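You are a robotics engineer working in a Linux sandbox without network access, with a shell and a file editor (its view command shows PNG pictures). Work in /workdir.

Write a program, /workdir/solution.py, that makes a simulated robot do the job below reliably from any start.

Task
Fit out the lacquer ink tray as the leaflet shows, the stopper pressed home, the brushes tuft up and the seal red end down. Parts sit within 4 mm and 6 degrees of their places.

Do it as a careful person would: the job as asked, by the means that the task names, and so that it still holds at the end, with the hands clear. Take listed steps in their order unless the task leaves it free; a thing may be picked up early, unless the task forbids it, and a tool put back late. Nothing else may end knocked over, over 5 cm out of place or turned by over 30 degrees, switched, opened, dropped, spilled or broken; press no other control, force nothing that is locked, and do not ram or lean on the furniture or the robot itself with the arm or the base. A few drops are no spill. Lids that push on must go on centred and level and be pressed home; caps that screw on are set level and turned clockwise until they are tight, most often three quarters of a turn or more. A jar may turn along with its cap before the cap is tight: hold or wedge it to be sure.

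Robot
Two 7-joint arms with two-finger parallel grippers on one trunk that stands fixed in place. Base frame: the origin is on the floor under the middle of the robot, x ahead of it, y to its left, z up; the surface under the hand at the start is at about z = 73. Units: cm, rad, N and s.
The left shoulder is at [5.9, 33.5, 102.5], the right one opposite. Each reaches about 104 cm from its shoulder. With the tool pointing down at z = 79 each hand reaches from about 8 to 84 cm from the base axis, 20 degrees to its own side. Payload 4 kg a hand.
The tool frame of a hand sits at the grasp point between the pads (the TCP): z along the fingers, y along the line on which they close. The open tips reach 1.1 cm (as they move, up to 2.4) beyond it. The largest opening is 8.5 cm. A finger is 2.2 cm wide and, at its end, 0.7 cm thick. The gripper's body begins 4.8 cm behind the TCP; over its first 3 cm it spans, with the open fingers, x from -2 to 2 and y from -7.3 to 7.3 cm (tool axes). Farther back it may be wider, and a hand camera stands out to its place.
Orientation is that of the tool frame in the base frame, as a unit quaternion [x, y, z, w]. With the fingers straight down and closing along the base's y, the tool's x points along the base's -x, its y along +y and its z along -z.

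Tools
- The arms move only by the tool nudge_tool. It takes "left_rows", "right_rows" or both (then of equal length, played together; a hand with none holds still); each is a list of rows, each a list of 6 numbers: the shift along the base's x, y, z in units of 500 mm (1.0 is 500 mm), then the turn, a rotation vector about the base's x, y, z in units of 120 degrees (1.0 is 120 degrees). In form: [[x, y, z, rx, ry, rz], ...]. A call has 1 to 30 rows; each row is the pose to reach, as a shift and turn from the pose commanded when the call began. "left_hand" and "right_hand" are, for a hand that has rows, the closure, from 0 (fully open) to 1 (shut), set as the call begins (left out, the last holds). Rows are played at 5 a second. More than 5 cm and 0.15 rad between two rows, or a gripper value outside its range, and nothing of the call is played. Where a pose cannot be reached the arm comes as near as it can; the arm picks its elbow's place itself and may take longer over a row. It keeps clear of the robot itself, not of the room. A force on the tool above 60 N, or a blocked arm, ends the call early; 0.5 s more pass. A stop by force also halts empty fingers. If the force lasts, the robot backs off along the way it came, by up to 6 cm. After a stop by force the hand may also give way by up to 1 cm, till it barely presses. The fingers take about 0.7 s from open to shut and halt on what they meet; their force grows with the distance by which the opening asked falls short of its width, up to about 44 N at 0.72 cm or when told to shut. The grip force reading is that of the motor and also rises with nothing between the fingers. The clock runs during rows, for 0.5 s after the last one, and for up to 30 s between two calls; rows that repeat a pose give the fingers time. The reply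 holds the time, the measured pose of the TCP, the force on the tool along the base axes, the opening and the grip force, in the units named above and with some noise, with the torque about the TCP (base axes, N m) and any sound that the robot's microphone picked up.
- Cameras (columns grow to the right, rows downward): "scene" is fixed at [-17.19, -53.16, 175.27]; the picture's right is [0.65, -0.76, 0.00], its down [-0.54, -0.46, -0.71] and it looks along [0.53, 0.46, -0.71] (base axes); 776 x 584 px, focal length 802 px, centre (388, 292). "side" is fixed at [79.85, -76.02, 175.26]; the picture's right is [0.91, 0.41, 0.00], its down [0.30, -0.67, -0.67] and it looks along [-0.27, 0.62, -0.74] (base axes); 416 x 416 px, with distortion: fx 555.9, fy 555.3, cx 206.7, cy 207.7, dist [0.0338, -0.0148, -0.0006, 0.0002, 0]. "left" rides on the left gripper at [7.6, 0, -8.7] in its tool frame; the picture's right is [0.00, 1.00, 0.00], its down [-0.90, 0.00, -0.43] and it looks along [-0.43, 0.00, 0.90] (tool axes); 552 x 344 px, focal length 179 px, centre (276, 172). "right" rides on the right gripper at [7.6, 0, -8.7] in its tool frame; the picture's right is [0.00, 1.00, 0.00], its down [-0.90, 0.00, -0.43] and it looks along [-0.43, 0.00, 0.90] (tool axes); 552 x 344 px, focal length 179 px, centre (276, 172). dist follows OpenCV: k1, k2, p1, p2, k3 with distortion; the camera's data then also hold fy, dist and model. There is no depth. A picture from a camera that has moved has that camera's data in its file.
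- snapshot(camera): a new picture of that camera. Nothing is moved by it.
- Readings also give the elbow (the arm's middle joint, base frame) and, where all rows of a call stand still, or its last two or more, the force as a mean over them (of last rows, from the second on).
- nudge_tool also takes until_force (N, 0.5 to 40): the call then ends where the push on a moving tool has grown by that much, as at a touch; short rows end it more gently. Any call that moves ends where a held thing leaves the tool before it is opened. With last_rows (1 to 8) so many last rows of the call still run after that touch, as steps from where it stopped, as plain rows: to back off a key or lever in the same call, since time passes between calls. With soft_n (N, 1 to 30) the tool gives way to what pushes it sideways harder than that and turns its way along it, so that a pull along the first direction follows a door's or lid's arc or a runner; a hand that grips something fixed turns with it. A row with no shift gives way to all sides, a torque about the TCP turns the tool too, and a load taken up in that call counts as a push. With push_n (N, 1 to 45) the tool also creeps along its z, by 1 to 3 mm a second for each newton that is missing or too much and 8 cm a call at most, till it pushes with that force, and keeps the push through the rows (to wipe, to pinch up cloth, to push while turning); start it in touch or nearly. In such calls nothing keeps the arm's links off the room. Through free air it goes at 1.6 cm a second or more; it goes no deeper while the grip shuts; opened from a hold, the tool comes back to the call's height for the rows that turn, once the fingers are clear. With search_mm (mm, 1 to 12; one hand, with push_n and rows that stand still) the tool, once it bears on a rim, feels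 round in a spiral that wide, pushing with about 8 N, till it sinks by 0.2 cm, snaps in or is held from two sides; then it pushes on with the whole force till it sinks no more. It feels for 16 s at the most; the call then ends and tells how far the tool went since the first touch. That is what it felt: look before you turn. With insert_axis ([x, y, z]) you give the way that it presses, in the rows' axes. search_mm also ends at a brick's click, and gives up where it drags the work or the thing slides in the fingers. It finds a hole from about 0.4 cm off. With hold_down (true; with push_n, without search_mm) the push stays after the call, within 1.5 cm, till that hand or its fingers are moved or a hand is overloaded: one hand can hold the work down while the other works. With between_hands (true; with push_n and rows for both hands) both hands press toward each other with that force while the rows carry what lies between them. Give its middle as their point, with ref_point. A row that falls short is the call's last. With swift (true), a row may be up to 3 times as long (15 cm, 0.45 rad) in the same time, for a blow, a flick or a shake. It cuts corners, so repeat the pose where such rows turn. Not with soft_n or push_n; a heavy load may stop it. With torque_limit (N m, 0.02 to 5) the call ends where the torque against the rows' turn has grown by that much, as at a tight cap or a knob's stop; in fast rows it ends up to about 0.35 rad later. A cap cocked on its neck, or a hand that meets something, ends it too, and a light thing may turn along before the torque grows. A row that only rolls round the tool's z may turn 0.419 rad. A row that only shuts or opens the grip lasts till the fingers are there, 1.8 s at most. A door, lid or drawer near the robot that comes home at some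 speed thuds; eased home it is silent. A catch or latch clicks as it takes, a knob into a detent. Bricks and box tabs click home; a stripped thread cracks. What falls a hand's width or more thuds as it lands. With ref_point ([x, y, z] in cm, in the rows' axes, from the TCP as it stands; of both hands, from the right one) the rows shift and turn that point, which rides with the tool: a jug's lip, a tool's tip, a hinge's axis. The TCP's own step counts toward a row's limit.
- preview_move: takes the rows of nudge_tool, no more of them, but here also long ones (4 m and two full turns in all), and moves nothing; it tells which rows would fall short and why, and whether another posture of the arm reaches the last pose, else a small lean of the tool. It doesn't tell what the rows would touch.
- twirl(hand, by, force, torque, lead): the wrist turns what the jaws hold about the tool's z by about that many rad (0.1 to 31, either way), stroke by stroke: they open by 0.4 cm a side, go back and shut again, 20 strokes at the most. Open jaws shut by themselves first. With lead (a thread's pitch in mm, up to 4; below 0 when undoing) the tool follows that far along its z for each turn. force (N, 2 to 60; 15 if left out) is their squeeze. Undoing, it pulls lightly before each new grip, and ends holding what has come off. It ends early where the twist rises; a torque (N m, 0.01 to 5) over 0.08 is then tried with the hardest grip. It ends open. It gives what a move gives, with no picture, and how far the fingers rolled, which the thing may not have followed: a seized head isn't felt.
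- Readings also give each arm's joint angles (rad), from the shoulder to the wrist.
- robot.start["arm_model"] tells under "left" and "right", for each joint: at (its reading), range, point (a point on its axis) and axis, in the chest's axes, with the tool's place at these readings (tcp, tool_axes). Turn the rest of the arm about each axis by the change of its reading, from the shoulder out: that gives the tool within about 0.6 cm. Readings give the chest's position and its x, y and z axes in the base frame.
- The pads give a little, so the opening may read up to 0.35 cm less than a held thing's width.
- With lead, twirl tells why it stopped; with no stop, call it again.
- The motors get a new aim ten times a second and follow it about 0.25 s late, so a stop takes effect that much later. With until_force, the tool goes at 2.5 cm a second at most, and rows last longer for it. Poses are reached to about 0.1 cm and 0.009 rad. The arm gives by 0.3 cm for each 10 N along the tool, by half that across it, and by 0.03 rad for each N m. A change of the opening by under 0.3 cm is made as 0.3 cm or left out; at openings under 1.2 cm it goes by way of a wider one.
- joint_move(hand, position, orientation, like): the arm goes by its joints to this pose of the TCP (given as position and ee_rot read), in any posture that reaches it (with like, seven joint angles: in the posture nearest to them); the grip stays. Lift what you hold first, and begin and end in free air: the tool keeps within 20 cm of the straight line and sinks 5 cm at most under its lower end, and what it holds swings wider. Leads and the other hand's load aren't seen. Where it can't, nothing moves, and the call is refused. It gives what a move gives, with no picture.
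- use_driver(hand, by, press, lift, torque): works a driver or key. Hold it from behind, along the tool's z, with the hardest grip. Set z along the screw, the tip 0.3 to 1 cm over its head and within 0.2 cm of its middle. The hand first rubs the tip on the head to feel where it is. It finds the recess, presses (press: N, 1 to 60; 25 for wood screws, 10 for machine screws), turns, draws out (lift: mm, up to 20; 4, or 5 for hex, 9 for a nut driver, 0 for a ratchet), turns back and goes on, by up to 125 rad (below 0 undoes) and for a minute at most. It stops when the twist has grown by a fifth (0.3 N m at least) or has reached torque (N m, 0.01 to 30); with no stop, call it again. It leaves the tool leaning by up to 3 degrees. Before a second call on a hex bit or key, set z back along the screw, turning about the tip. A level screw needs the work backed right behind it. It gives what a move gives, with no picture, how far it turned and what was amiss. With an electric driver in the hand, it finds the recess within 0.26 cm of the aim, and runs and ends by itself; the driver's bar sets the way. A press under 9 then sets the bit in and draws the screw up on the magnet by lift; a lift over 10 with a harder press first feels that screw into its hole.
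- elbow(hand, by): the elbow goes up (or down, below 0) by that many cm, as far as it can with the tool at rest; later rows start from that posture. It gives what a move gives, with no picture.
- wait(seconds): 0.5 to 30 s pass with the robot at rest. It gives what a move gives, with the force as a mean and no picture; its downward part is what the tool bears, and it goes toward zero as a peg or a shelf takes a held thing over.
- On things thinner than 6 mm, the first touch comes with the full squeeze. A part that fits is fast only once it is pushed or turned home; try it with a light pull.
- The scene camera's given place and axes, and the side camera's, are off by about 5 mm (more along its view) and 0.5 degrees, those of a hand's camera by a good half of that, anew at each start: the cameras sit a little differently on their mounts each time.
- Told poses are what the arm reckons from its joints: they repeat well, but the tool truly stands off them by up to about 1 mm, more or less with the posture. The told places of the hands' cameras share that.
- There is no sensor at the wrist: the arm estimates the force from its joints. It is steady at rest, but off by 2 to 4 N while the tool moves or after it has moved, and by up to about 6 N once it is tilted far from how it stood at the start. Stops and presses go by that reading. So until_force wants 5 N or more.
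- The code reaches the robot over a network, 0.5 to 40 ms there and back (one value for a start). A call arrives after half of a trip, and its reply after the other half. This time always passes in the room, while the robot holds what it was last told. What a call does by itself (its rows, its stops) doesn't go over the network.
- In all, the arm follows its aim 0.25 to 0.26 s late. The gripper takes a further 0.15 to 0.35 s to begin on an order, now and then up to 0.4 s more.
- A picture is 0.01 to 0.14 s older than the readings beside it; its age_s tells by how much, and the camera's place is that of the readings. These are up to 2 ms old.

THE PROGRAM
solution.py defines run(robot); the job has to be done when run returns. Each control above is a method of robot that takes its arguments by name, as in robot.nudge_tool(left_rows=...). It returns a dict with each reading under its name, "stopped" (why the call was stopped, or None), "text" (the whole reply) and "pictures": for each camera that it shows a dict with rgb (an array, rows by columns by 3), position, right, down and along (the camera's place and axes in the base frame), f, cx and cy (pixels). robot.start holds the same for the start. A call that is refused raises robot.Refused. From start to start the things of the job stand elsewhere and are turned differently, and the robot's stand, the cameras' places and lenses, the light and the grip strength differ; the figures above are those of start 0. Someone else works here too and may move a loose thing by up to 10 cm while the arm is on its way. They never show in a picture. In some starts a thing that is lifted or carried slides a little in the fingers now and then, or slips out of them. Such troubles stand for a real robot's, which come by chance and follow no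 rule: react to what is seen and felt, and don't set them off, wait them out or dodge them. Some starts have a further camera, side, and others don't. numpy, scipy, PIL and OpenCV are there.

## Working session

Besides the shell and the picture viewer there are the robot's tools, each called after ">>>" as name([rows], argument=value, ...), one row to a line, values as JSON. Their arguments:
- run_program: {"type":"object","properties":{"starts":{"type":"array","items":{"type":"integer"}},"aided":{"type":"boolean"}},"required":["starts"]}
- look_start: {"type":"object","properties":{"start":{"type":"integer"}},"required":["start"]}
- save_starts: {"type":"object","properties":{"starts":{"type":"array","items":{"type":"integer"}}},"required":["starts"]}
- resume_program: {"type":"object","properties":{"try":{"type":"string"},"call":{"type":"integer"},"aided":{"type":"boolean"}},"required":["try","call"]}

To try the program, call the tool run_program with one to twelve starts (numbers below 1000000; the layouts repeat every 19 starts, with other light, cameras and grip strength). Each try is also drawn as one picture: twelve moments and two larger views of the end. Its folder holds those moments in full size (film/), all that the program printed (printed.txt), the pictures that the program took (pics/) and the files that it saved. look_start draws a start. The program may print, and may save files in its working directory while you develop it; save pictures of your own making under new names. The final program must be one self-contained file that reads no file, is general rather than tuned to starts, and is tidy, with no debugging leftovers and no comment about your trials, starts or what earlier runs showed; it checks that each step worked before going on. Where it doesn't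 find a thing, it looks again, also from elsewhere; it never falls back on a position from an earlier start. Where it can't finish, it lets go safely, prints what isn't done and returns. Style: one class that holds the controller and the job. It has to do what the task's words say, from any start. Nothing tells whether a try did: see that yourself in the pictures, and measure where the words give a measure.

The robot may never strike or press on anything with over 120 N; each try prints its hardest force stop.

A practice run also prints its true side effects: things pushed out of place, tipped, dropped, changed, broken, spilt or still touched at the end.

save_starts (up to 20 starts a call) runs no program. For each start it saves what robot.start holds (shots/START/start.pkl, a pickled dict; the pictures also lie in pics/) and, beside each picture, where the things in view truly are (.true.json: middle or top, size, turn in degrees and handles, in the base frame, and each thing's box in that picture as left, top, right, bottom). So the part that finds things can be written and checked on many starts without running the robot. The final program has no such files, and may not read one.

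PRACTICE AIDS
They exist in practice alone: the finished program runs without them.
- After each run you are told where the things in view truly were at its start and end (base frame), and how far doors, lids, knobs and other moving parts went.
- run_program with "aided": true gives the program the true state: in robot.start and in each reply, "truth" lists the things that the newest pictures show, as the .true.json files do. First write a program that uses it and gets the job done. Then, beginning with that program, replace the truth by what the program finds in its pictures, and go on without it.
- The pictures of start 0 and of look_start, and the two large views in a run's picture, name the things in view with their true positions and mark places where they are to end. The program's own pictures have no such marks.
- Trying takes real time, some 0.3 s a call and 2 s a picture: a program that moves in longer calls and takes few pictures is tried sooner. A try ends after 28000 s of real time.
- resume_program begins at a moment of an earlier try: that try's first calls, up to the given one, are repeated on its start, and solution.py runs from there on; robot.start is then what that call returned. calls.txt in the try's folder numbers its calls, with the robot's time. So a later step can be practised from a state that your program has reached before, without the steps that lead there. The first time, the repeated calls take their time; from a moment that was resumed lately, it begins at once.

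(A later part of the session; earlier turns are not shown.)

```bash
cd /workdir && cat src/c_vision.py
```

```text
# ------------------------------------------------------------------------------------- seeing

DARK, EDGE_NOISE, EDGE_CONTRAST = 0.12, 0.06, 0.07
SEEN, GLIMPSED = 0.35, 0.25


def view_of(picture):
    """A picture with its camera, its colours and the strength of its edges in each direction."""
    pose = shift(*picture["position"])
    pose[:3, :3] = Rotation.from_matrix(np.array([picture[key] for key in ("right", "down", "along")]).T).as_matrix()
    image = cv2.GaussianBlur(np.float32(picture["rgb"]) / 255, (0, 0), 0.6)
    colours = cv2.transform(np.log(cv2.GaussianBlur(image, (0, 0), 0.6) + 0.04),
                            np.array([[1 / 3, 1 / 3, 1 / 3], [1, -1, 0], [0, 1, -1]]))
    x, y = (cv2.Sobel(np.log(image + DARK), -1, k, 1 - k) / 8 for k in (1, 0))
    return SimpleNamespace(pose=pose, focal=picture["f"], shape=image.shape[:2],
                           centre=np.array([picture["cx"], picture["cy"]]) - 0.5, image=image, colours=colours,
                           tensor=np.dstack([(x * x).sum(2), (y * y).sum(2), (x * y).sum(2)]), features=None, layers={})


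def project(view, points, pose=np.eye(4)):
    """The pixels of these points, and their depths."""
    local = carry(np.float32(inverse(view.pose) @ pose), np.float32(points))
    depth = np.maximum(local[..., 2], 0.05)
    return view.centre + view.focal * local[..., :2] / depth[..., None], depth


def render(view, solids):
    """The depth and the material that the view would show, at half its resolution."""
    size = np.array(view.shape[::-1]) // 2
    depth, material = np.full(size[::-1], 999.0, np.float32), np.zeros(size[::-1], np.uint8)
    for solid in solids:
        pixels, depths = project(view, solid.corners)
        low = np.clip(np.floor(pixels.min(0) / 2), 0, size).astype(int)
        high = np.clip(np.ceil(pixels.max(0) / 2) + 1, 0, size).astype(int)
        if depths.max() < 0.1 or (high <= low).any():
            continue
        window = np.s_[low[1]:high[1], low[0]:high[0]]
        rows, columns = 2 * np.mgrid[window] + 0.5
        rays = np.stack([columns - view.centre[0], rows - view.centre[1], np.full(rows.shape, view.focal)], -1)
        reach = strike(solid, view.pose[:3, 3], rays.reshape(-1, 3) @ view.pose[:3, :3].T / view.focal)[0]
        nearer = reach.reshape(rows.shape) < depth[window]
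        depth[window][nearer] = reach[nearer.ravel()]
        material[window][nearer] = MATERIALS.index(solid.material)
    return depth, material


def sample(image, pixels, blend=cv2.INTER_LINEAR):
    """The picture's values between its pixels."""
    flat = pixels.reshape(-1, pixels.shape[-2], 2).astype(np.float32)
    values = cv2.remap(image, flat, None, blend, borderMode=cv2.BORDER_REPLICATE)
    return values.reshape(pixels.shape[:-1] + image.shape[2:])


def outline(model, pose, eye):
    """Which of the model's edge points show from this place as a border, a fold or a change of colour."""
    eye = carry(inverse(pose), eye)
    points = model.edges.points
    rays = points - eye
    distance = np.linalg.norm(rays, axis=1)
    across = unit(np.cross(rays, model.edges.along))
    rays = unit(np.vstack([rays, rays + 0.012 * across, rays - 0.012 * across]))
    reach, normal, material = np.full(len(rays), 1e3), np.zeros_like(rays), np.zeros(len(rays), int)
    for solid in model.solids:
        met, face = strike(solid, eye, rays)
        nearer = met < reach
        reach[nearer], normal[nearer] = met[nearer], solid.normals[face[nearer]]
        material[nearer] = MATERIALS.index(solid.material)
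    reach, normal, material = (np.split(values, 3) for values in (reach, normal, material))
    border = (np.maximum(*reach[1:]) > distance + 0.4) & (abs(reach[1] - reach[2]) > 0.4)
    return (reach[0] > distance - 0.05) & (border | (material[1] != material[2]) | ((normal[1] * normal[2]).sum(1) < 0.8) & (reach[1] < 1e3))


def unhidden(cover, pixels, depths):
    """Whether the points lie in the picture and before all else that it shows."""
    return depths < sample(cover, pixels / 2 - 0.25, cv2.INTER_NEAREST)


def edge_terms(sight, model, pose, reach):
    """Looks across each edge of the model for the edge in the picture.

    Returns rows of: the edge point, how its pixel moves with it, the way to the edge found and its weight.
    """
    view = sight.view
    shown = outline(model, pose, view.pose[:3, 3])
    points, along = carry(pose, model.edges.points[shown]), model.edges.along[shown] @ pose[:3, :3].T
    pixels, depths = project(view, points)
    free = unhidden(sight.cover, pixels, depths)
    if not free.any():
        return np.zeros((0, 8))
    points, pixels, depths = points[free], pixels[free], depths[free]
    run = (project(view, points + 0.01 * along[free])[0] - pixels) * 100 * model.edges.length[shown][free, None]
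    tangent = unit(run)
    normal = tangent[:, ::-1] * (1, -1)
    offsets = np.arange(-reach - 1, reach + 1.1, 0.5)
    lines = pixels[:, None] + offsets[:, None] * normal[:, None]
    profile = sum(sample(view.image, lines + side * tangent[:, None]) for side in (-1, 0, 1)) / 3
    slope = np.linalg.norm(profile[:, 2:] - profile[:, :-2], axis=2)
    before, here, after = slope[:, :-2], slope[:, 1:-1], slope[:, 2:]
    contrast = here / (profile[:, 2:-2].mean(2) + DARK) * (here >= before) * (here > after)
    pick = np.arange(len(points)), (np.sqrt(contrast) * np.exp(-(offsets[2:-2] / reach) ** 2)).argmax(1)
    way = offsets[2:-2][pick[1]] + 0.25 * (after - before)[pick] / np.maximum((2 * here - before - after)[pick], 1e-6)
    weight = contrast[pick] ** 2 / (contrast[pick] ** 2 + EDGE_NOISE ** 2) * np.minimum(np.linalg.norm(run, axis=1) / 3, 1.0)
    lean = ((pixels - view.centre) * normal).sum(1, keepdims=True) / view.focal
    gradient = np.c_[normal, -lean] @ view.pose[:3, :3].T * (view.focal / depths[:, None])
    return np.c_[points, gradient, np.clip(way, -reach, reach), weight]


def robust_step(matrix, offsets, weights, stiffness, strain, scale):
    """The step that explains the offsets, outliers aside, against springs to the expected pose."""
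    step = np.zeros(matrix.shape[1])
    for _ in range(4):
        weight = weights / (1 + ((offsets - matrix @ step) / scale) ** 2) ** 2
        information = matrix.T @ (matrix * weight[:, None]) + stiffness
        step = np.linalg.solve(information, matrix.T @ (weight * offsets) - stiffness @ strain)
    return step


def springs(spread, axes=np.eye(3)):
    """The stiffness for a pose known to within these spreads (cm and degrees) along these axes."""
    frame = np.kron(np.eye(2), axes)
    return frame @ np.diag((np.asarray(spread, float) * np.repeat([1.0, np.pi / 180], 3)) ** -2) @ frame.T


def align(sights, model, pose, stiffness, reaches=(4, 3, 2, 2), expected=None, about=None):
    """The pose at which the model's edges lie on those of the pictures."""
    expected = pose if expected is None else expected
    middle = shift(*(model.middle if about is None else about))
    for reach in reaches:
        terms = np.vstack([edge_terms(sight, model, pose, reach) for sight in sights])
        centre = (pose @ middle)[:3, 3]
        strain = difference(expected @ middle, pose @ middle)
        levers = np.c_[terms[:, 3:6], np.cross(terms[:, :3] - centre, terms[:, 3:6])]
        pose = stepped(pose, robust_step(levers, terms[:, 6], terms[:, 7], stiffness, strain, reach / 2), centre)
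    return pose
```

```bash
cd /workdir && cat src/d_finder.py src/e_planner.py
```

```text
def likelihood(features, material):
    """The logarithm of how well each colour fits the material."""
    mean, spread = np.split(np.array(COLOURS[material]), 2)
    red, yellow = unit(mean[1:])
    whiten = np.array([[1, 0, 0], [0, red, yellow], [0, -yellow, red]]) / spread[:, None]
    scores = cv2.transform(features, np.c_[whiten, -whiten @ mean] / 2)
    return -3.5 * cv2.log(cv2.transform(scores * scores, np.ones((1, 4)))) - np.float32(np.log(spread.prod()))


def lighting(view, expected, usual):
    """The colour that the light gives the board at each pixel, told from the bare board and table nearby."""
    means = np.float32([colour[:3] for colour in COLOURS.values()])
    colours = view.colours[::4, ::4] - means[expected[::2, ::2]] + means[1]
    field = np.broadcast_to(np.float32(usual), colours.shape)
    for tolerance, reach in ((2.0, 40), (1.0, 9)):
        misfit = (((colours - field) / (0.4, 0.04, 0.05) / tolerance) ** 2).sum(2, keepdims=True)
        weight = np.float32(np.isin(expected[::2, ::2, None], (1, 2)) / (1 + misfit) ** 2)
        sums = cv2.GaussianBlur(np.dstack([weight * (colours - field), weight]), (0, 0), reach)
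        field = field + sums[..., :3] / (sums[..., 3:] + 0.04)
    return cv2.resize(field, view.shape[::-1])


def sight_of(view, layers, model, board_colour):
    """What a view tells about a model, given the rendered layers of everything else.

    It has the depth that covers each pixel, the same with the borders of other things covered too, and for
    each of the model's materials how much better it explains each pixel than what is expected there.
    """
    depths = np.stack([depth for depth, _ in layers])
    expected = np.take_along_axis(np.stack([material for _, material in layers]), depths.argmin(0)[None], 0)[0]
    cover = cv2.erode(depths.min(0), np.ones((3, 3))) + 0.3
    cover[[0, -1]] = cover[:, [0, -1]] = 0
    borders = cv2.morphologyEx(expected, cv2.MORPH_GRADIENT, np.ones((3, 3))) > 0
    paper, table = (np.uint8(expected == MATERIALS.index(material)) for material in ("paper", "table"))
    borders |= cv2.dilate(paper, np.ones((7, 7))) & cv2.dilate(table, np.ones((7, 7))) > 0
    if view.features is None:
        view.features = view.colours - lighting(view, expected, board_colour) + np.float32(COLOURS["board"][:3])
        view.best = np.max([likelihood(view.features, material) for material in MATERIALS], 0)
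    background, regions, evidence = view.best - 2, {}, {}
    for index in np.unique(expected):
        region = cv2.resize(np.uint8(expected == index), view.shape[::-1], interpolation=cv2.INTER_NEAREST)
        region = regions[MATERIALS[index]] = cv2.dilate(region, np.ones((3, 3))) > 0
        known = likelihood(view.features[region][None], MATERIALS[index])[0] if index else view.best[region] - 0.5
        background[region] = np.maximum(background[region], known)
    for index in np.unique(model.faces.materials):
        evidence[index] = np.clip(likelihood(view.features, MATERIALS[index]) - background, -2, 2)
        for material in set(regions).intersection(LOOK_ALIKES.get(MATERIALS[index], ())):
            evidence[index][regions[material]] = np.minimum(evidence[index][regions[material]], 0.4)
    return SimpleNamespace(view=view, cover=cover, edge_cover=np.where(borders, 0, cover), evidence=evidence,
                           expected=expected)


def exposed(model, pose, eye):
    """Which of the model's face points can be seen from this place."""
    eye = carry(inverse(pose), eye)
    rays = model.faces.points - eye
    shown = (rays * model.faces.normals).sum(1) < 0
    if len(model.solids) > 1:
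        shown[shown] = np.min([strike(solid, eye, rays[shown])[0] for solid in model.solids], 0) > 0.995
    return shown


def witness(sight, model, pose):
    """The face and edge points that a view can tell about, for poses near this one."""
    eye = sight.view.pose[:3, 3]
    faces, edges = exposed(model, pose, eye), outline(model, pose, eye)
    distance = np.linalg.norm(carry(pose, model.middle) - eye)
    return SimpleNamespace(sight=sight, distance=distance, weight=20 / max(distance, 12),
                           points=model.faces.points[faces], normals=model.faces.normals[faces],
                           materials=model.faces.materials[faces], area=model.faces.area,
                           edges=model.edges.points[edges], along=model.edges.along[edges],
                           lengths=model.edges.length[edges])


def bearings(eyes, points, directions):
    """How far each point is from each eye, and the cosine between its direction and the way there."""
    ranges = np.sqrt((eyes ** 2).sum(1)[:, None] - 2 * eyes @ points.T + (points ** 2).sum(1))
    return ranges, (eyes @ directions.T - (points * directions).sum(1)) / ranges


def support(witnesses, poses):
    """For each pose: the colour evidence and its area, and the length of edges found and looked for.

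    Areas and lengths count as large as they appear, so a pose gains nothing by filling the same pixels otherwise.
    """
    totals = np.zeros((4, len(poses)))
    for each in witnesses:
        view, cover = each.sight.view, each.sight.cover
        eyes = carry(inverse(poses), view.pose[:3, 3])
        if len(each.points):
            pixels, depths = project(view, each.points, poses)
            ranges, cosines = bearings(eyes, each.points, each.normals)
            area = each.weight * each.area * (each.distance / ranges) ** 2 * np.maximum(cosines, 0)
            area *= unhidden(cover, pixels, depths)
            for index in np.unique(each.materials):
                pick = each.materials == index
                totals[0] += (sample(each.sight.evidence[index], pixels[:, pick]) * area[:, pick]).sum(1)
            totals[1] += area.sum(1)
        if len(each.edges):
            pixels, depths = project(view, each.edges, poses)
            run = project(view, each.edges + 0.03 * each.along, poses)[0] - pixels
            tensor, (x, y) = sample(view.tensor, pixels), np.moveaxis(unit(run), -1, 0)
            across = tensor[..., 0] * y * y + tensor[..., 1] * x * x - 2 * tensor[..., 2] * x * y
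            along = tensor[..., 0] + tensor[..., 1] - across
            ranges, cosines = bearings(eyes, each.edges, each.along)
            length = each.weight * each.lengths * each.distance / ranges * np.sqrt(1.0001 - cosines ** 2)
            length *= unhidden(each.sight.edge_cover, pixels, depths)
            totals[2] += (length * across / (across + 3 * along + EDGE_CONTRAST ** 2)).sum(1)
            totals[3] += length.sum(1)
    return totals


def merit(totals):
    return totals[0] + 1.5 * (totals[2] - 0.2 * totals[3])


def judge(sights, model, pose):
    return support([witness(sight, model, pose) for sight in sights], pose[None])[:, 0]


def quality(totals, trust=0.0):
    """How well colours and edges bear a pose out, from about 0 to 1. Trust counts as so much of a good fit."""
    return (totals[0] / 2 + totals[2] + 0.6 * trust) / (totals[1] + totals[3] + 1 + trust)


def borne_out(totals):
    """Whether a pose fits well, or at least its edges do where the colours say little."""
    return quality(totals) > SEEN or quality(totals) > 0.15 and totals[2] > 0.65 * totals[3] + 1.5


def legibility(sight, sign, pose):
    """How well a view shows a mark at this pose: up to 1 where it does, and below 0 where it should but doesn't."""
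    def fine(values):
        return unit((values - cv2.GaussianBlur(values, (0, 0), 3.5)).ravel())

    view, matches = sight.view, []
    for x, y in itertools.product(np.linspace(-0.12, 0.12, 5), repeat=2):
        pixels, depths = project(view, sign.points, pose @ shift(x, y))
        if unhidden(sight.cover, pixels, depths).mean() < 0.9 or angle(view.pose[:3, 3] - pose[:3, 3], pose[:3, 2]) > 72:
            return 0.0
        matches.append(fine(sample(view.colours, pixels) @ sign.colour) @ fine(sign.pattern))
    return max(matches) - 0.25


def likeliest(sights, part, pose):
    """The best of a pose and its twins, and whether it is clearly better than those unlike it."""
    if not part.twins:
        return pose, True
    rivals = pose @ np.array([np.eye(4), *part.twins])
    scores = np.array([sum(10 * legibility(sight, part.mark, rival) for sight in sights) if part.mark
                       else merit(judge(sights, part.detail, rival)) for rival in rivals])
    best = rivals[scores.argmax()]
    unlike = [np.linalg.norm(difference(best, rival)[3:]) > 0.25 for rival in rivals]
    return best, scores.max() - scores[unlike].max() > 3.0


def clearest(sights, model, pose, count):
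    """The sights that show most of the model."""
    def shown(sight):
        pixels, depths = project(sight.view, model.edges.points, pose)
        return (unhidden(sight.cover, pixels, depths) / depths).sum()

    return sorted(sights, key=shown, reverse=True)[:count]


def rested(model, poses, floors):
    """The poses raised or lowered until they bear on what is under them."""
    points = carry(poses, np.vstack([model.edges.points[::2], model.faces.points[::3]]))
    poses = poses.copy()
    poses[:, 2, 3] += np.clip(0, -headroom(floors[0], points), -headroom(floors[1], points))
    return poses


def leeway(model, distance):
    """The shifts and turns (rad) that each move the model by about this distance."""
    arms = np.hypot(np.roll(model.size, 1), np.roll(model.size, 2)) / 2
    return np.r_[[distance] * 3, np.minimum(1.3 * distance / arms, 0.5 * distance)]


def polish(sights, model, pose, spread, floors=None, level=False, rounds=9):
    """Climbs to the pose that suits the pictures best, by ever narrower random trials; if level, without tilting."""
    random, root, middle = np.random.default_rng(0), np.diag(spread), shift(*model.middle)
    for count in range(rounds):
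        if count % 3 == 0:
            witnesses = [witness(sight, model, pose) for sight in sights]
        steps = random.standard_normal((90, 6)) @ root.T
        steps[0] = 0
        if level:
            steps[:, 3:] = np.outer(steps[:, 3:] @ pose[2, :3], pose[2, :3])
        trials = pose @ middle @ rigid(steps) @ inverse(middle)
        if floors is not None:
            trials = rested(model, trials, floors)
            steps[:, :3] = (inverse(pose @ middle) @ trials @ middle)[:, :3, 3]
        elite = steps[np.argsort(-merit(support(witnesses, trials)))[:14]]
        root = np.linalg.cholesky(0.7 * elite.T @ elite / len(elite) + 0.12 * root @ root.T)
        pose = pose @ middle @ rigid(elite.mean(0)) @ inverse(middle)
    return pose


def settle(sights, model, pose, reach, floors):
    """Fits a pose that is known to within the reach, level on its support unless the pictures speak against that."""
    free = polish(sights, model, pose, leeway(model, reach), floors)
    level = max((polish(sights, model, levelled(model, each), leeway(model, reach), floors, True, 6) for each in (pose, free)),
                key=lambda each: merit(judge(sights, model, each)))
    gaps = [headroom(floor, carry(level, model.edges.points)) for floor in floors]
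    level = align(sights, model, shift(z=-min(gaps, key=abs)) @ level, springs([0.3, 0.3, 0.03, 0.1, 0.1, 4]), (3, 2, 2))
    free = align(sights, model, free, springs([0.2] * 3 + [3] * 3), (3, 2, 2))
    tilted, even = (judge(sights, model, each) for each in (free, level))
    margin = (0.12 if gaps[0] - gaps[1] < 0.1 else 0.03) * (tilted[1] + tilted[3]) + len(sights)
    return free if merit(tilted) > merit(even) + margin else level


def apart(model, one, other):
    """How far the model's outside moves from one pose to the other."""
    return max(clearance(carry(inverse(b) @ a, model.corners), model.solids).max() for a, b in ((one, other), (other, one)))


def laid(model, attitude):
    """The attitude moved so that the model lies on the origin."""
    return shift(*-carry(attitude, model.middle)[:2], -carry(attitude, model.corners)[:, 2].min()) @ attitude


def chart(sights, material, points):
    """How strongly the views speak for the material at each of these points; where none shows it, they don't."""
    total, weight = -1.0, 1.0
    for sight in sights:
        pixels, depths = project(sight.view, points)
        share = unhidden(sight.cover, pixels, depths - 1) * 20 / np.maximum(depths, 12)
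        total, weight = total + share * sample(sight.evidence[material], pixels), weight + share
    return np.float32(np.maximum(total / weight, -0.7))


def around(point, depth, width):
    """The area that reaches this far from a point along the base's x and y."""
    return (point[0] - depth, point[0] + depth), (point[1] - width, point[1] + width)


def seeds(sights, model, attitudes, ground, area, count):
    """The likeliest places for a part that lies on the ground in one of these attitudes."""
    pitch = 0.4
    grid = np.stack(np.meshgrid(*(np.arange(low, high, pitch) for low, high in area), [0.0], indexing="ij"), -1)[:, :, 0]
    grid[..., 2] = heights(ground, grid)
    charts, scores = {}, []
    for attitude in attitudes:
        points = carry(attitude, model.faces.points - 0.1 * model.faces.normals)
        weights = np.clip(model.faces.normals @ attitude[2, :3] + 0.25, 0, 1)
        keys = np.c_[np.round(points[:, 2] / 1.2).astype(int), model.faces.materials]
        reach, total = int(np.abs(points[:, :2]).max() / pitch) + 1, 0
        for level, index in np.unique(keys[weights > 0], axis=0):
            if (level, index) not in charts:
                charts[level, index] = chart(sights, index, grid + (0, 0, 1.2 * level))
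            kernel, pick = np.zeros((2 * reach + 1,) * 2, np.float32), (keys == (level, index)).all(1)
            np.add.at(kernel, tuple(np.round(points[pick, :2] / pitch).astype(int).T + reach), weights[pick])
            total = total + cv2.filter2D(charts[level, index], -1, kernel, borderType=cv2.BORDER_REPLICATE)
        scores.append(total)
    chosen, best, peaks = np.argmax(scores, 0), np.max(scores, 0), []
    best[abs(grid[..., 2] - TABLE_HEIGHT) > 10] = -np.inf
    for _ in range(count):
        peak = np.unravel_index(best.argmax(), best.shape)
        peaks.append(shift(*grid[peak]) @ attitudes[chosen[peak]])
        near = abs(carry(inverse(peaks[-1]), grid) - model.middle) < model.size / 2 + 1.0
        best[near.all(-1)] = -np.inf
    return peaks


def levelled(model, pose):
    """The pose turned about the model's middle into the nearest attitude in which it can lie."""
    ups = np.array([(attitude @ twin)[2, :3] for attitude in model.attitudes for twin in (np.eye(4), *model.twins)])
    if len(model.symmetries) > 4:
        bearing = np.degrees(np.arctan2(pose[2, 1], pose[2, 0]))
        ups = carry(turn("z", bearing), np.c_[np.hypot(ups[:, 0], ups[:, 1]), 0 * ups[:, 2], ups[:, 2]])
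    else:
        ups = carry(model.symmetries, ups).reshape(-1, 3)
    up = pose[:3, :3] @ ups[(ups @ pose[2, :3]).argmax()]
    lean = unit(np.cross(up, (0, 0, 1))) * np.arccos(min(up[2], 1.0))
    return stepped(pose, np.r_[0, 0, 0, lean], carry(pose, model.middle))


def squared(model, pose):
    """The pose of a round model spun about its axis so that its y is level; other poses stay as they are."""
    if len(model.symmetries) <= 4:
        return pose
    if pose[2, 2] > 0.999:
        return pose @ turn("z", -np.degrees(np.arctan2(pose[1, 0], pose[0, 0])))
    return pose @ turn("z", np.degrees(np.arctan2(pose[2, 1], pose[2, 0])))


def calibrate(sights, model, guess):
    """The pose of a level thing and the error of a camera's mount that best explain that camera's views."""
    stiffness = np.zeros((12, 12))
    stiffness[:6, :6], stiffness[6:, 6:] = springs([3, 3, 0.03, 0.01, 0.01, 3]), springs([0.3] * 6)
    scale, matrices, offsets = np.sqrt(springs([0.06, 0.06, 0.06, 0.3, 0.3, 0.12])), [], []
    for sight in sights:
        seen = polish([sight], model, guess, np.array([0.5, 0.5, 0.3, 0.01, 0.01, 0.01]))
        seen = align([sight], model, seen, springs([0.5] * 3 + [1.0] * 3), (3, 2, 2))
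        axes, arm = sight.view.pose[:3, :3], guess[:3, 3] - sight.view.pose[:3, 3]
        matrices.append(scale @ np.c_[np.eye(6), -np.block([[axes, np.cross(axes.T, arm).T], [0 * axes, axes]])])
        offsets.append(scale @ difference(guess, seen))
    step = robust_step(np.vstack(matrices), np.concatenate(offsets), 1.0, stiffness, np.zeros(12), 6.0)
    return stepped(guess, step[:6]), rigid(step[6:])


# ----------------------------------------------------------------------------------- planning

MAX_LEAN, FULL_GAP = 65.0, 8.52
CAMERA_PLACE = np.array([7.6, 0.0, -10.0])
ROW_UNITS = np.repeat([50.0, np.radians(120)], 3)


@functools.lru_cache(maxsize=None)
def gripper_points(gap):
    """Points on the pads' ends, on the whole fingers, and on the body of the gripper."""
    solids = gripper_solids(gap)
    pads = np.vstack([solid.corners for solid in solids[:2]])
    fingers = [solid.corners for solid in solids[:8]] + [edge_points([solid], 0.5).points for solid in solids[:6]]
    fingers += [edge_points([solid], 0.9).points for solid in solids[6:8]]
    body = [solid.corners for solid in solids[8:]] + [face_points(solids[6:], 1.3).points]
    body = np.vstack(body)
    return np.float32(pads[pads[:, 2] > 0]), np.float32(np.vstack(fingers)), np.float32(body[body[:, 2] < -4.7])


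def grasps_of(part, pinch):
    """Poses of the tool in the part's frame, by direction and by place, and how insecure each hold is."""
    low, high = np.array([(pinch.xs[k], 0.0, pinch.zs[k]) for k in (0, 1)])
    xs, zs = (np.linspace(a - 1.05, b + 1.05, 2 * round((b - a + 2.1) / 0.3) + 1) if b - a < 4
              else np.linspace(a, b, 17) for a, b in (pinch.xs, pinch.zs))
    places = np.array([(x, 0.0, z) for x in xs for z in zs])
    flips = (0, 180) if len(part.symmetries) % 2 else (0,)
    turns = np.array([turn("y", pitch) @ turn("z", flip) for pitch in range(0, 360, 15) for flip in flips])
    tools = rigid(np.c_[places, 0 * places]) @ turns[:, None] @ shift(z=1.1 - fingertip(pinch.width))
    contacts = np.clip(places, low, high)
    x, _, z = np.moveaxis((contacts - places) @ turns[:, :3, :3], -1, 0)
    bite = np.min([1.1 - abs(x), 1.1 - z, (1.8 - abs(x) - z) / np.sqrt(2)], 0)
    cost = 0.6 / np.maximum(bite, 0.1) ** 2 + part.heft * np.linalg.norm(carry(pinch.frame, contacts) - part.balance, axis=1)
    pad = tools[..., 2, :] @ np.c_[gripper_solids(pinch.width)[0].corners, np.ones(12)].T
    cost[(bite < 0.3) | (pad.min(-1) < pinch.span[0]) | (pad.max(-1) > pinch.span[1])] = np.inf
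    clarity = (unit(carry(pinch.frame @ turns, CAMERA_PLACE)) @ part.aspects.T).max(1)
    cost += 2.0 * (clarity.max() - clarity)[:, None]
    return pinch.frame @ tools, cost


def site_of(relief, solids):
    """The reliefs, with their margins, that the gripper must clear where these solids lie."""
    whole = relief_of(solids, relief)
    return SimpleNamespace(shut=widened(relief, 0.1), open=widened(whole, 0.1), body=widened(whole, 0.7),
                           near=widened(relief, 0.5), far=widened(relief, 1.5))


def fit_at(site, tools, width, allowance):
    """For each pose of the tool at a site: how cramped it is, the best opening, and how far it must stay up."""
    tools, options = np.float32(tools), []
    shut = carry(tools, gripper_points(width)[1])
    for slack, cost in ((1.6, 0.0), (0.7, 0.6)):
        gap = float(np.clip(width + slack, 1.4, FULL_GAP))
        fingers, body = (carry(tools, points) for points in gripper_points(gap)[1:])
        drop = np.max([0.12 - headroom(site.shut, shut), 0.12 - headroom(site.open, fingers),
                       0.6 - headroom(site.body, body), np.zeros(len(tools))], 0)
        cost += (0.8 * (headroom(site.near, fingers) + drop < 0) + 0.8 * (headroom(site.far, body) + drop < 1.2)
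                 + 0.5 * (drop > 0) + 2.5 * drop)
        options.append([np.where(drop > allowance, np.inf, cost), np.full(len(tools), gap), drop])
    return np.where(options[0][0] <= options[1][0], *options)


def cheapest(own, ends, examine, limit):
    """The row of least cost and its best column at each end, or None if it costs more than the limit.

    The tables of the ends hold lower bounds; examine(end, rows, columns) gives what is still to be added.
    """
    checked = [np.zeros(table.shape, bool) for table in ends]
    for batch in itertools.count(20, 10):
        totals = own + sum(table.min(1) for table in ends)
        rows = np.argsort(totals)[:batch]
        rows = rows[totals[rows] < limit]
        if not len(rows):
            return None
        columns = [table[rows].argmin(1) for table in ends]
        fresh = [~marks[rows, picks] for marks, picks in zip(checked, columns)]
        if not any(flags[0] for flags in fresh):
            return totals[rows[0]], rows[0], [picks[0] for picks in columns]
        for end, flags in enumerate(fresh):
            if flags.any():
                index = rows[flags], columns[end][flags]
                ends[end][index] += examine(end, *index)
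                checked[end][index] = True


def straight(start, end):
    """Closely spaced poses from one to another."""
    return stepped(start, np.linspace(0, 1, 400)[:, None] * difference(start, end))


def sweeps(start, end, home):
    """The ways from one pose to another, each with how much of a detour it is.

    They turn either way round: as the tool leans, or upright in between, or also drawn toward a home place.
    """
    shares = np.linspace(0, 1, 400)[:, None]
    relative = Rotation.from_matrix(end[:3, :3] @ start[:3, :3].T)
    yaw = 2 * np.arctan2(*relative.as_quat(canonical=True)[2:])
    swing = (Rotation.from_rotvec([0, 0, -yaw]) * relative).as_rotvec()
    shifts, bulge = shares * (end - start)[:3, 3], np.clip(4 * np.minimum(shares, 1 - shares), 0, 1)
    for total in (yaw, yaw - np.copysign(2 * np.pi, yaw)):
        turns = Rotation.from_rotvec(shares * (0, 0, total)) * Rotation.from_rotvec(shares * swing)
        axes = turns.apply(start[:3, 2])
        righting = unit(np.cross(axes, (0, 0, -1))) * np.arccos(np.clip(-axes[:, 2:], -1, 1))
        for righted, drawn in ((0, 0.0), (0, 0.4), (1, 0.0), (1, 0.4)):
            steps = np.c_[shifts + drawn * bulge * (home - start[:3, 3] - shifts) * (1, 1, 0),
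                          (Rotation.from_rotvec(righted * bulge * righting) * turns).as_rotvec()]
            yield stepped(start, steps), righted, drawn + 0.05 * abs(total)


def paced(poses, pace):
    """Rows along closely spaced poses, at most the pace apart, and closer at both ends."""
    turns = Rotation.from_matrix(poses[:, :3, :3])
    lengths = np.maximum(np.linalg.norm(np.diff(poses[:, :3, 3], axis=0), axis=1) / pace,
                         (turns[1:] * turns[:-1].inv()).magnitude() / 0.12).cumsum()
    middles = np.arange(int(lengths[-1] + 3) if lengths[-1] > 0.5 else 1) + 0.5
    marks = np.minimum(np.minimum(middles, middles[::-1]) / 2, 1).cumsum()
    return list(poses[1:][np.searchsorted(lengths, lengths[-1] * marks[:-1] / marks[-1])]) + [poses[-1]]
```

```bash
cd /workdir && sed -n 1,400p src/f_job.py
```

```text
# ------------------------------------------------------------------------------------- the job

# The leaflet's order. A name that comes again stands for a second look at that part.
STEPS = ["short divider", "long divider", "inkstone", "rest", "pot", "dropper", "lid", "stopper", "dropper",
         "ink stick", "stand", "bamboo brush", "black brush", "red brush", "seal",
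         "inkstone", "lid", "dropper", "stopper", "ink stick", "bamboo brush", "black brush", "red brush", "seal"]
HOVER, LOOK_GAP, PASSING_GAP = 3.0, 5.0, 2.6
PRESS_FORCE, SIDEWAYS_GIVE = 48.0, 0.012
PROBES = [(0.0, 0.0), (0.001, 0.0), (0.1, 0.0), (-0.1, 0.0), (0.0, 0.1), (0.0, -0.1), (0.2, 0.0), (-0.2, 0.0),
          (0.1, 0.1), (-0.1, -0.1), (0.1, -0.1), (-0.1, 0.1)]


class InkTrayJob:
    """Drives the robot, keeps track of where everything is, and works through the leaflet.

    A step that goes wrong raises RuntimeError; the hand then lets go safely and the step begins anew.
    """

    def __init__(self, robot):
        self.robot, self.reading = robot, robot.start
        self.parts = kit()
        self.cameras = {hand: inverse(self.tool(hand)) @ view_of(robot.start["pictures"][hand]).pose for hand in SIDE}
        self.board_colours = {hand: np.array(BOARD_COLOUR) for hand in SIDE}
        self.views, self.survey_views, self.count = [], [], 0
        self.poses, self.since, self.missing, self.staged, self.done = {}, {}, set(), set(), set()
        self.board, self.fixed = None, [box((-50.0, 150.0), (-100.0, 100.0), (0.0, TABLE_HEIGHT + BOARD), "board")]
        self.ground = self.base = relief_of(self.fixed)
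        self.hand, self.held, self.width, self.grasp, self.hold = "right", None, None, None, None

    # ---- moving

    def tool(self, hand=None):
        hand = hand or self.hand
        pose = shift(*self.reading[f"{hand}_position"])
        pose[:3, :3] = Rotation.from_quat(self.reading[f"{hand}_ee_rot"]).as_matrix()
        return pose

    def gap(self, hand=None):
        return self.reading[f"{hand or self.hand}_finger_gap"]

    def force(self):
        return np.array(self.reading[f"{self.hand}_force"])

    def command(self, control, **arguments):
        """Calls a control of the robot and makes sure that a held part is still there."""
        try:
            self.reading = getattr(self.robot, control)(**arguments)
        except self.robot.Refused as refusal:
            raise RuntimeError(f"the robot refused a move: {refusal}") from refusal
        if self.held:
            self.put(self.held, self.tool() @ self.hold)
            if self.gap() < self.width - 0.35 or "left the tool" in (self.reading["stopped"] or ""):
                self.missing.add(self.held)
                self.held = None
                raise RuntimeError("it slipped from the fingers")

    def play(self, poses, gap=None, **options):
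        """Takes the working hand through these poses. Returns whether something stopped it."""
        if gap is not None:
            options[f"{self.hand}_hand"] = float(np.clip(1 - gap / FULL_GAP, 0, 1))
        origin = self.tool()
        while len(poses):
            steps = np.array([difference(origin, pose) for pose in poses[:30]])
            count = int(np.cumprod(np.linalg.norm(steps[:, 3:], axis=1) < 2.8).sum())
            self.command("nudge_tool", **{f"{self.hand}_rows": (steps[:count] / ROW_UNITS).tolist()}, **options)
            if self.reading["stopped"]:
                return True
            origin, poses = poses[count - 1], poses[count:]
        return False

    def glide(self, goal, pace=1.5, **options):
        """Moves the tool straight to a pose. Returns whether something stopped it."""
        return self.play(paced(straight(self.tool(), goal), pace), **options)

    def trim(self, goal, slack):
        """Moves the tool to a nearby pose, until its tips or the foot of its load are within about the slack."""
        points = gripper_points(round(self.gap(), 1))[0]
        if self.held:
            corners = self.parts[self.held].corners
            points = carry(self.hold, corners[corners[:, 2] < 0.2])
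        for allowed in slack * np.linspace(0.7, 1.4, 8):
            errors = (carry(self.tool(), points) - carry(goal, points)) * (1.0, 1.0, 0.3)
            if np.linalg.norm(errors, axis=1).max() < allowed or self.glide(goal, until_force=9.0):
                break

    def grip(self, gap):
        self.play([self.tool()] * 2, gap)

    def travel(self, goal, gap=None):
        """Brings the tool to a pose: straight up, across above all things, and straight down."""
        start, joints = self.tool(), np.array(self.reading[f"{self.hand}_joint angles"])
        routes, relief = [], widened(self.relief(), 1.2)
        for poses, righted, detour in sweeps(start, goal, np.array([45.0, 20.0 * SIDE[self.hand], 0.0])):
            poses[:, 2, 3] = self.safe_heights(relief, poses, max(self.gap(), gap or 0))
            angles, cost = postures(self.hand, poses[np.r_[0:400:14, -1]])
            smooth = abs(np.diff(angles, axis=0)).max() < 0.9 and abs(angles[0, 6] - joints[6]) < 2.0
            routes.append((cost[1:-1].max() + detour + righted * (3.0 if self.held else 0.3) if smooth else np.inf, poses))
        cost, poses = min(routes, key=lambda route: route[0])
        pace = 3.5 if self.held else 4.5
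        if start[2, 3] < poses[0, 2, 3] - 0.3:
            self.glide(poses[0], pace)
        if cost < np.inf:
            rows = paced(poses, pace)
            if goal[2, 3] < poses[-1, 2, 3] - 0.3:
                rows += [poses[-1], *paced(straight(poses[-1], goal), 2.5)]
            if self.play(rows[:-1] + [goal], gap):
                self.glide(shift(z=3.0) @ self.tool())
        if not self.reached(goal):
            self.swing_to(goal, gap)

    def swing_to(self, goal, gap):
        """Goes to a pose by the arm's joints, as high as the arm reaches, where rows do not lead there."""
        def raised(pose):
            poses = stepped(pose, np.arange(max(104.0 - pose[2, 3], 0.0), -1.0, -1.0)[:, None] * (0, 0, 1, 0, 0, 0))
            return poses[np.isfinite(postures(self.hand, poses)[1]).argmax()]

        self.glide(raised(self.tool()), 3.5)
        self.command("joint_move", hand=self.hand, position=raised(goal)[:3, 3].tolist(),
                     orientation=Rotation.from_matrix(goal[:3, :3]).as_quat().tolist(),
                     like=postures(self.hand, goal)[0].tolist())
        if self.glide(goal, 2.5, gap=gap) or not self.reached(goal):
            raise RuntimeError("the arm does not get there")

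    def reached(self, goal):
        return (abs(difference(self.tool(), goal)) < np.repeat([0.5, 0.04], 3)).all()

    def safe_heights(self, relief, poses, gap):
        """The heights at which the tool and its load can pass through these poses: rising early, sinking late."""
        points = np.vstack(gripper_points(round(gap, 1))[1:])
        if self.held:
            points = np.vstack([points, carry(self.hold, self.parts[self.held].edges.points[::3])])
        some = np.r_[0:len(poses):6, len(poses) - 1]
        needed = poses[some, 2, 3] - headroom(relief, carry(np.float32(poses[some]), points)) + 1.2
        way = np.r_[0, np.linalg.norm(np.diff(poses[:, :2, 3], axis=0), axis=1).cumsum()]
        ramps = needed - 0.6 * np.maximum(abs(way[:, None] - way[some]) - 6.0, 0)
        return np.maximum(ramps.max(1), poses[:, 2, 3])

    def use(self, hand):
        """Makes this hand the working one, with the other out of its way."""
        if hand != self.hand:
            self.park()
            self.hand = hand

    def park(self):
        self.visit(upright(38.0, 45.0 * SIDE[self.hand], 102.0), spread=180)

    def visit(self, goal, gap=None, spread=30):
        """Travels to a pose, turned by up to the spread or leaning forward where that suits the arm."""
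        turns = np.array([(yaw, lean) for yaw in range(-spread, spread + 1, 10) for lean in (0, 10, 20, 30)])
        goals = np.array([stepped(goal, difference(np.eye(4), turn("y", -lean) @ turn("z", yaw))) for yaw, lean in turns])
        self.travel(goals[(self.discomfort(self.hand, goals) + ((turns / (spread, 30)) ** 2).sum(1) / 2).argmin()], gap)

    def discomfort(self, hand, tools):
        """How awkward each pose of the tool is for this arm, coming from where it stands."""
        lean = np.degrees(np.arccos(np.clip(-tools[..., 2, 2], -1, 1)))
        wrists = tools[..., :3, 3] - WRIST * tools[..., :3, 2]
        usable = ((lean < MAX_LEAN) & (np.minimum(tools[..., 1, 3] * SIDE[hand], wrists[..., 1] * SIDE[hand]) > -22)
                  & (np.hypot(wrists[..., 0], wrists[..., 1]) > 26))
        result = np.full(lean.shape, np.inf)
        if usable.any():
            angles, cost = postures(hand, tools[usable])
            travel = 0.1 * abs(angles[:, 6] - self.reading[f"{hand}_joint angles"][6]) + 0.4 * (hand != self.hand)
            result[usable] = cost + travel + 0.5 * (lean[usable] / 45) ** 2
        return result

    # ---- knowing what is where

    def look(self, hand=None):
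        """Takes a picture with a hand's camera, by default that of the working hand."""
        hand = hand or self.hand
        view = view_of(self.robot.snapshot(camera=hand)["pictures"][hand])
        view.hand, view.gap, view.tool, view.number = hand, self.gap(hand), self.tool(hand), self.count
        view.pose = view.tool @ self.cameras[hand]
        self.count += 1
        if self.held:
            self.since[self.held] = view.number
        else:
            self.views = self.views[-9:] + [view]
        return view

    def lay_board(self, pose):
        """Notes the board's pose, and the heights of all that is fixed."""
        self.board, self.fixed = pose, placed(pose, ground_solids() + fixture_solids())
        self.ground = relief_of(self.fixed + placed(pose, [CLUTTER]))
        self.base = relief_of(placed(pose, ground_solids() + [RACK_BASE]))

    def riders(self, name):
        """All that is seated in a thing, directly or not."""
        seated = [other for other in self.done if self.parts[other].host == name]
        return seated + [rider for other in seated for rider in self.riders(other)]

    def put(self, name, pose):
        """Notes a thing's pose; what is seated in it goes along."""
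        for rider in self.riders(name):
            self.poses[rider] = pose @ inverse(self.poses[name]) @ self.poses[rider]
        self.poses[name] = pose

    def model(self, name):
        """What a thing looks like; one that has gone missing has taken along what is seated in it."""
        part = self.parts[name]
        solids = [solid for rider in self.riders(name)
                  for solid in placed(inverse(self.poses[name]) @ self.poses[rider], self.parts[rider].solids)]
        if name not in self.missing or not solids:
            return part
        return SimpleNamespace(**{**vars(part), **vars(model_of(part.solids + solids, 0.7))})

    def relief(self, without=None):
        """The heights of everything but what is held, and one more thing."""
        omitted = {other for name in (without, self.held) if name for other in (name, *self.riders(name))}
        return relief_of([solid for name, pose in self.poses.items() if name not in omitted
                          for solid in placed(pose, self.parts[name].solids)], self.ground)

    def floors(self, name):
        """The lowest and the highest surface on which the thing might lie."""
        if name == "tray":
            return self.base, self.base
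        fixtures = [] if "brush" in name else self.fixed
        low = relief_of(fixtures + placed(self.poses["tray"], self.parts["tray"].solids[:1]), self.base)
        return widened(low, -0.3), widened(self.relief(without=name), 0.2)

    def sights(self, name, views):
        """What these views tell about one thing, with all others drawn where they are known to be."""
        sights, model = [], self.model(name)
        omitted = {name}.union(self.missing, *map(self.riders, self.missing))
        for view in views:
            gripper = gripper_solids(view.gap)[:9] + ([FINGER_SHADE] if view.gap < 1.25 else [])
            scene = {"gripper": (view.tool, gripper), len(self.fixed): (np.eye(4), self.fixed)}
            scene.update({other: (pose, self.parts[other].solids) for other, pose in self.poses.items()
                          if other not in omitted and self.since[other] <= view.number})
            for key, (pose, solids) in scene.items():
                relative = inverse(view.pose) @ pose
                if key not in view.layers or (abs(view.layers[key][0] - relative) > (0.003, 0.003, 0.003, 0.08)).any():
                    view.layers[key] = relative, render(view, placed(pose, solids))
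            sights.append(sight_of(view, [view.layers[key][1] for key in scene], model, self.board_colours[view.hand]))
        return sights

    def recent(self, name):
        """The views taken since the thing last moved, the newest last."""
        views = {view.number: view for view in self.survey_views + self.views}
        return [views[number] for number in sorted(views) if number >= self.since.get(name, 0)]

    def find(self, name, views, area, count=10):
        """Searches an area in these views for a thing. Returns its likeliest pose and how well that fits."""
        part, sights, floors = self.model(name), self.sights(name, views), self.floors(name)
        trials = []
        for attitude in part.attitudes:
            spin = len(part.symmetries) > 4 and attitude[2, 2] > 0.9
            yaws = [0] if spin else np.arange(0, 360, 6 if part.size.max() > 12 else 12)
            yaws = np.arange(-132, -45, 6) if name == "tray" else yaws
            trials += seeds(sights, part, [turn("z", yaw) @ laid(part, attitude) for yaw in yaws], floors[0], area,
                            count // 2 if trials else count)

        def promise(pose):
            totals = judge(clearest(sights, part, pose, 4), part, pose)
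            usual = abs(abs(pose[2, 2]) - abs(part.attitudes[0][2, 2])) < 0.1
            level = np.allclose(levelled(part, pose), pose, atol=0.01)
            return merit(totals) / (totals[1] + totals[3] + 20) ** 0.75 * (0.7 + 0.15 * usual + 0.15 * level)

        trials = [polish(clearest(sights, part, pose, 2), part, pose, leeway(part, 0.7), floors, True, 3) for pose in trials]
        best = max((settle(clearest(sights, part, pose, 4), part, pose, 0.4, floors)
                    for pose in sorted(trials, key=promise)[-(count + 2) // 3:]), key=promise)
        return best, quality(judge(clearest(sights, part, best, 4), part, best))

    def overlook(self, hand, yaw=0.0):
        """Looks down on this hand's half of the board from four places."""
        self.use(hand)
        views = []
        for u, v in ((28, 0), (28, 15), (12, 15), (10, 0)):
            self.visit(self.board @ upright(-SIDE[hand] * u, v, 24.0, 90 + yaw), FULL_GAP)
            views.append(self.look())
        return views

    def find_tray(self):
        """Finds the tray from where the hands stand, or else from further places."""
        views, places = [self.look(hand) for hand in SIDE], [(45.0, -12.0), (65.0, -5.0), (55.0, -30.0)]
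        while True:
            pose, fit = self.find("tray", views, ((25, 85), (-35, 35)))
            if fit > SEEN:
                return flat(pose, TABLE_HEIGHT + BOARD)
            if not places:
                raise RuntimeError("the tray is not to be seen")
            self.use("left")
            self.use("right")
            self.visit(upright(*places.pop(0), 102.0))
            views.append(self.look())

    def correct_camera(self, views):
        """Learns the working camera's colours and true place from these and some closer views of the tray."""
        side, own = SIDE[self.hand], list(views)
        sights = self.sights("tray", views)
        self.board_colours[self.hand] = np.median(
            np.vstack([sight.view.colours[::2, ::2][sight.expected == 1] for sight in sights]), 0)
        for u, v, height, yaw, lean in ((0, 3, 11, 0, 0), (0, -2, 10, 0, 25), (3, 0, 11, 90, 0), (0, -3, 12, 170, 0)):
            self.visit(self.board @ upright(-side * u, v, height, 90 + side * yaw, lean))
            own.append(self.look())
        for view in own:
            view.features = None
        pose, mount = calibrate(self.sights("tray", own[-5:]), self.parts["tray"], self.poses["tray"])
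        self.cameras[self.hand] = self.cameras[self.hand] @ mount
        for view in own:
            view.pose = view.tool @ self.cameras[self.hand]
        self.poses["tray"] = pose
        self.survey_views += views + own[-1:]

    def survey(self):
        """Finds the tray, corrects both cameras on it, and finds all the parts."""
        self.poses["tray"], self.since["tray"] = self.find_tray(), 0
        self.lay_board(self.poses["tray"])
        for hand in SIDE:
            self.correct_camera(self.overlook(hand))
        self.lay_board(self.poses["tray"])
        for name in list(self.parts)[1:]:
            self.poses[name], fit = self.find(name, self.survey_views, self.board_area())
            self.since[name] = 0
            if fit < GLIMPSED:
                self.missing.add(name)
        for name in sorted(self.missing):
            self.locate(name)

    def board_area(self):
        return around(carry(self.board, np.array([2.5, 4.0, 0.0])), 22.0, 38.0)

    def peek(self, name, earlier=(), wide=False):
        """Looks at a thing, or widely at the ground round it, from a telling side unlike the earlier views."""
        part, pose, relief = self.parts[name], self.poses[name], self.relief(without=name)
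        if wide:
            pose = shift(z=self.board[2, 3] - carry(pose, part.middle)[2]) @ pose
        target, aspects = carry(pose, part.middle), pose[:3, :3] @ part.aspects.T
        options = [(yaw, rise, lean, stretch) for yaw in range(0, 360, 15) for rise in (25, 40, 55, 70)
                   for lean in (0, 20, 40) if -30 < 65 - rise - lean < 16 for stretch in (1.0, 1.25, 1.6, 2.0, 2.6)]
        tools = np.array([upright(0, 0, 0, yaw, lean) for yaw, _, lean, _ in options])
        ways = np.array([-(turn("z", yaw) @ turn("y", rise))[:3, 0] for yaw, rise, _, _ in options])
        stretches = np.array(options)[:, 3]
        eyes = ways * stretches[:, None] * (22.0 if wide else max(9.0, 0.75 * part.size.max()))
        tools[:, :3, 3] = target + eyes - carry(tools, self.cameras["left"][:3, 3])
        cost = 3 * np.log(stretches) - (4 * ways[:, 2] if wide else 3 * (ways @ aspects).max(1))
        local = carry(inverse(tools @ self.cameras["left"]) @ pose, part.edges.points[::7])
        cost += 8 * ((abs(local[..., :2] / local[..., 2:] - (0.0, -0.3)) > (1.3, 0.6)).any(-1)).mean(-1)
        cost += sum(2 * np.maximum(ways @ unit(view.pose[:3, 3] - target), 0) ** 6 for view in earlier)
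        cost += 4 * (headroom(widened(relief, 0.3), target + np.linspace(0.1, 1, 30)[:, None] * eyes[:, None]) < 0)
        points = carry(np.float32(tools), np.vstack(gripper_points(LOOK_GAP)[1:]))
        cost[headroom(widened(self.relief(), 1.5), points) < (6.0 if wide else 1.5)] = np.inf
        costs = np.array([cost + self.discomfort(hand, tools) for hand in SIDE])
        if costs.min() == np.inf:
            raise RuntimeError("no camera gets near it")
        hand, index = np.unravel_index(costs.argmin(), costs.shape)
        self.use(list(SIDE)[hand])
        self.travel(tools[index], LOOK_GAP)
        return self.look()

    def nearest(self, name, count):
        """The sights of the newest view and of the nearest other ones that were taken since a thing last moved."""
        *older, newest = self.recent(name)
        middle = carry(self.poses[name], self.parts[name].middle)
        older = [view for view in older if angle(middle - view.pose[:3, 3], view.pose[:3, 2]) < 42]
        older.sort(key=lambda view: np.linalg.norm(middle - view.pose[:3, 3]))
        return self.sights(name, [newest, *older[:count - 1]])

    def track(self, name):
        """Fits a thing anew with the newest view. Returns whether that shows it, at its place or moved from it."""
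        part, pose, floors, sights = self.parts[name], self.poses[name], self.floors(name), self.nearest(name, 3)
        found, _ = self.find(name, [sights[0].view], around(carry(pose, part.middle), 11.0, 11.0), 3)
        guesses = [pose, found] if apart(part, pose, found) > 0.4 else [pose]
        if part.size.max() < 3.0:
            spot = shift(*carry(pose, part.middle)[:2], pose[2, 3])
            guesses += [spot @ turn("z", yaw) @ laid(part, part.attitudes[0]) for yaw in range(0, 360, 45)]
        guesses = [polish(sights, part, each, leeway(part, 0.3), floors, True, 4) for each in guesses]
        pose = settle(sights, part, max(guesses, key=lambda each: merit(judge(sights, part, each))), 0.3, floors)
        seen = max(settle(sights[:1], part, pose, 0.5, floors), found, key=lambda each: merit(judge(sights[:1], part, each)))
        nudged = align(sights[:1], part, pose, springs([0.1] * 3 + [0.5] * 3))
        joint, alone = (judge(sights[:1], part, each) for each in (nudged, seen))
        if not (borne_out(joint) or borne_out(alone)):
            return False
        if quality(alone) > quality(joint) + 0.15 and apart(part, pose, seen) > 0.3:
            pose, self.since[name] = seen, sights[0].view.number
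        self.put(name, pose)
        return True

    def search(self, name, earlier_searches):
        """Looks for a missing thing: at first round its last place, then all over the board from changing sides."""
        self.since[name], fit = max(self.since[name], self.count - 1), 0.0
        if not earlier_searches:
            self.peek(name, [self.peek(name, wide=True)], wide=True)
            pose, fit = self.find(name, self.recent(name), around(carry(self.poses[name], self.parts[name].middle), 14.0, 14.0))
        if fit < SEEN:
            for hand in SIDE:
                self.overlook(hand, (0.0, 60.0, -60.0)[earlier_searches % 3])
            pose, fit = self.find(name, self.recent(name), self.board_area())
        if fit > GLIMPSED:
            self.put(name, pose)
            self.missing.discard(name)

    def resolve(self, name):
        """Chooses among a thing's pose and its twins. Returns whether the choice is clear."""
        pose, clear = likeliest(self.nearest(name, 3), self.parts[name], self.poses[name])
        self.put(name, pose)
        return clear
```

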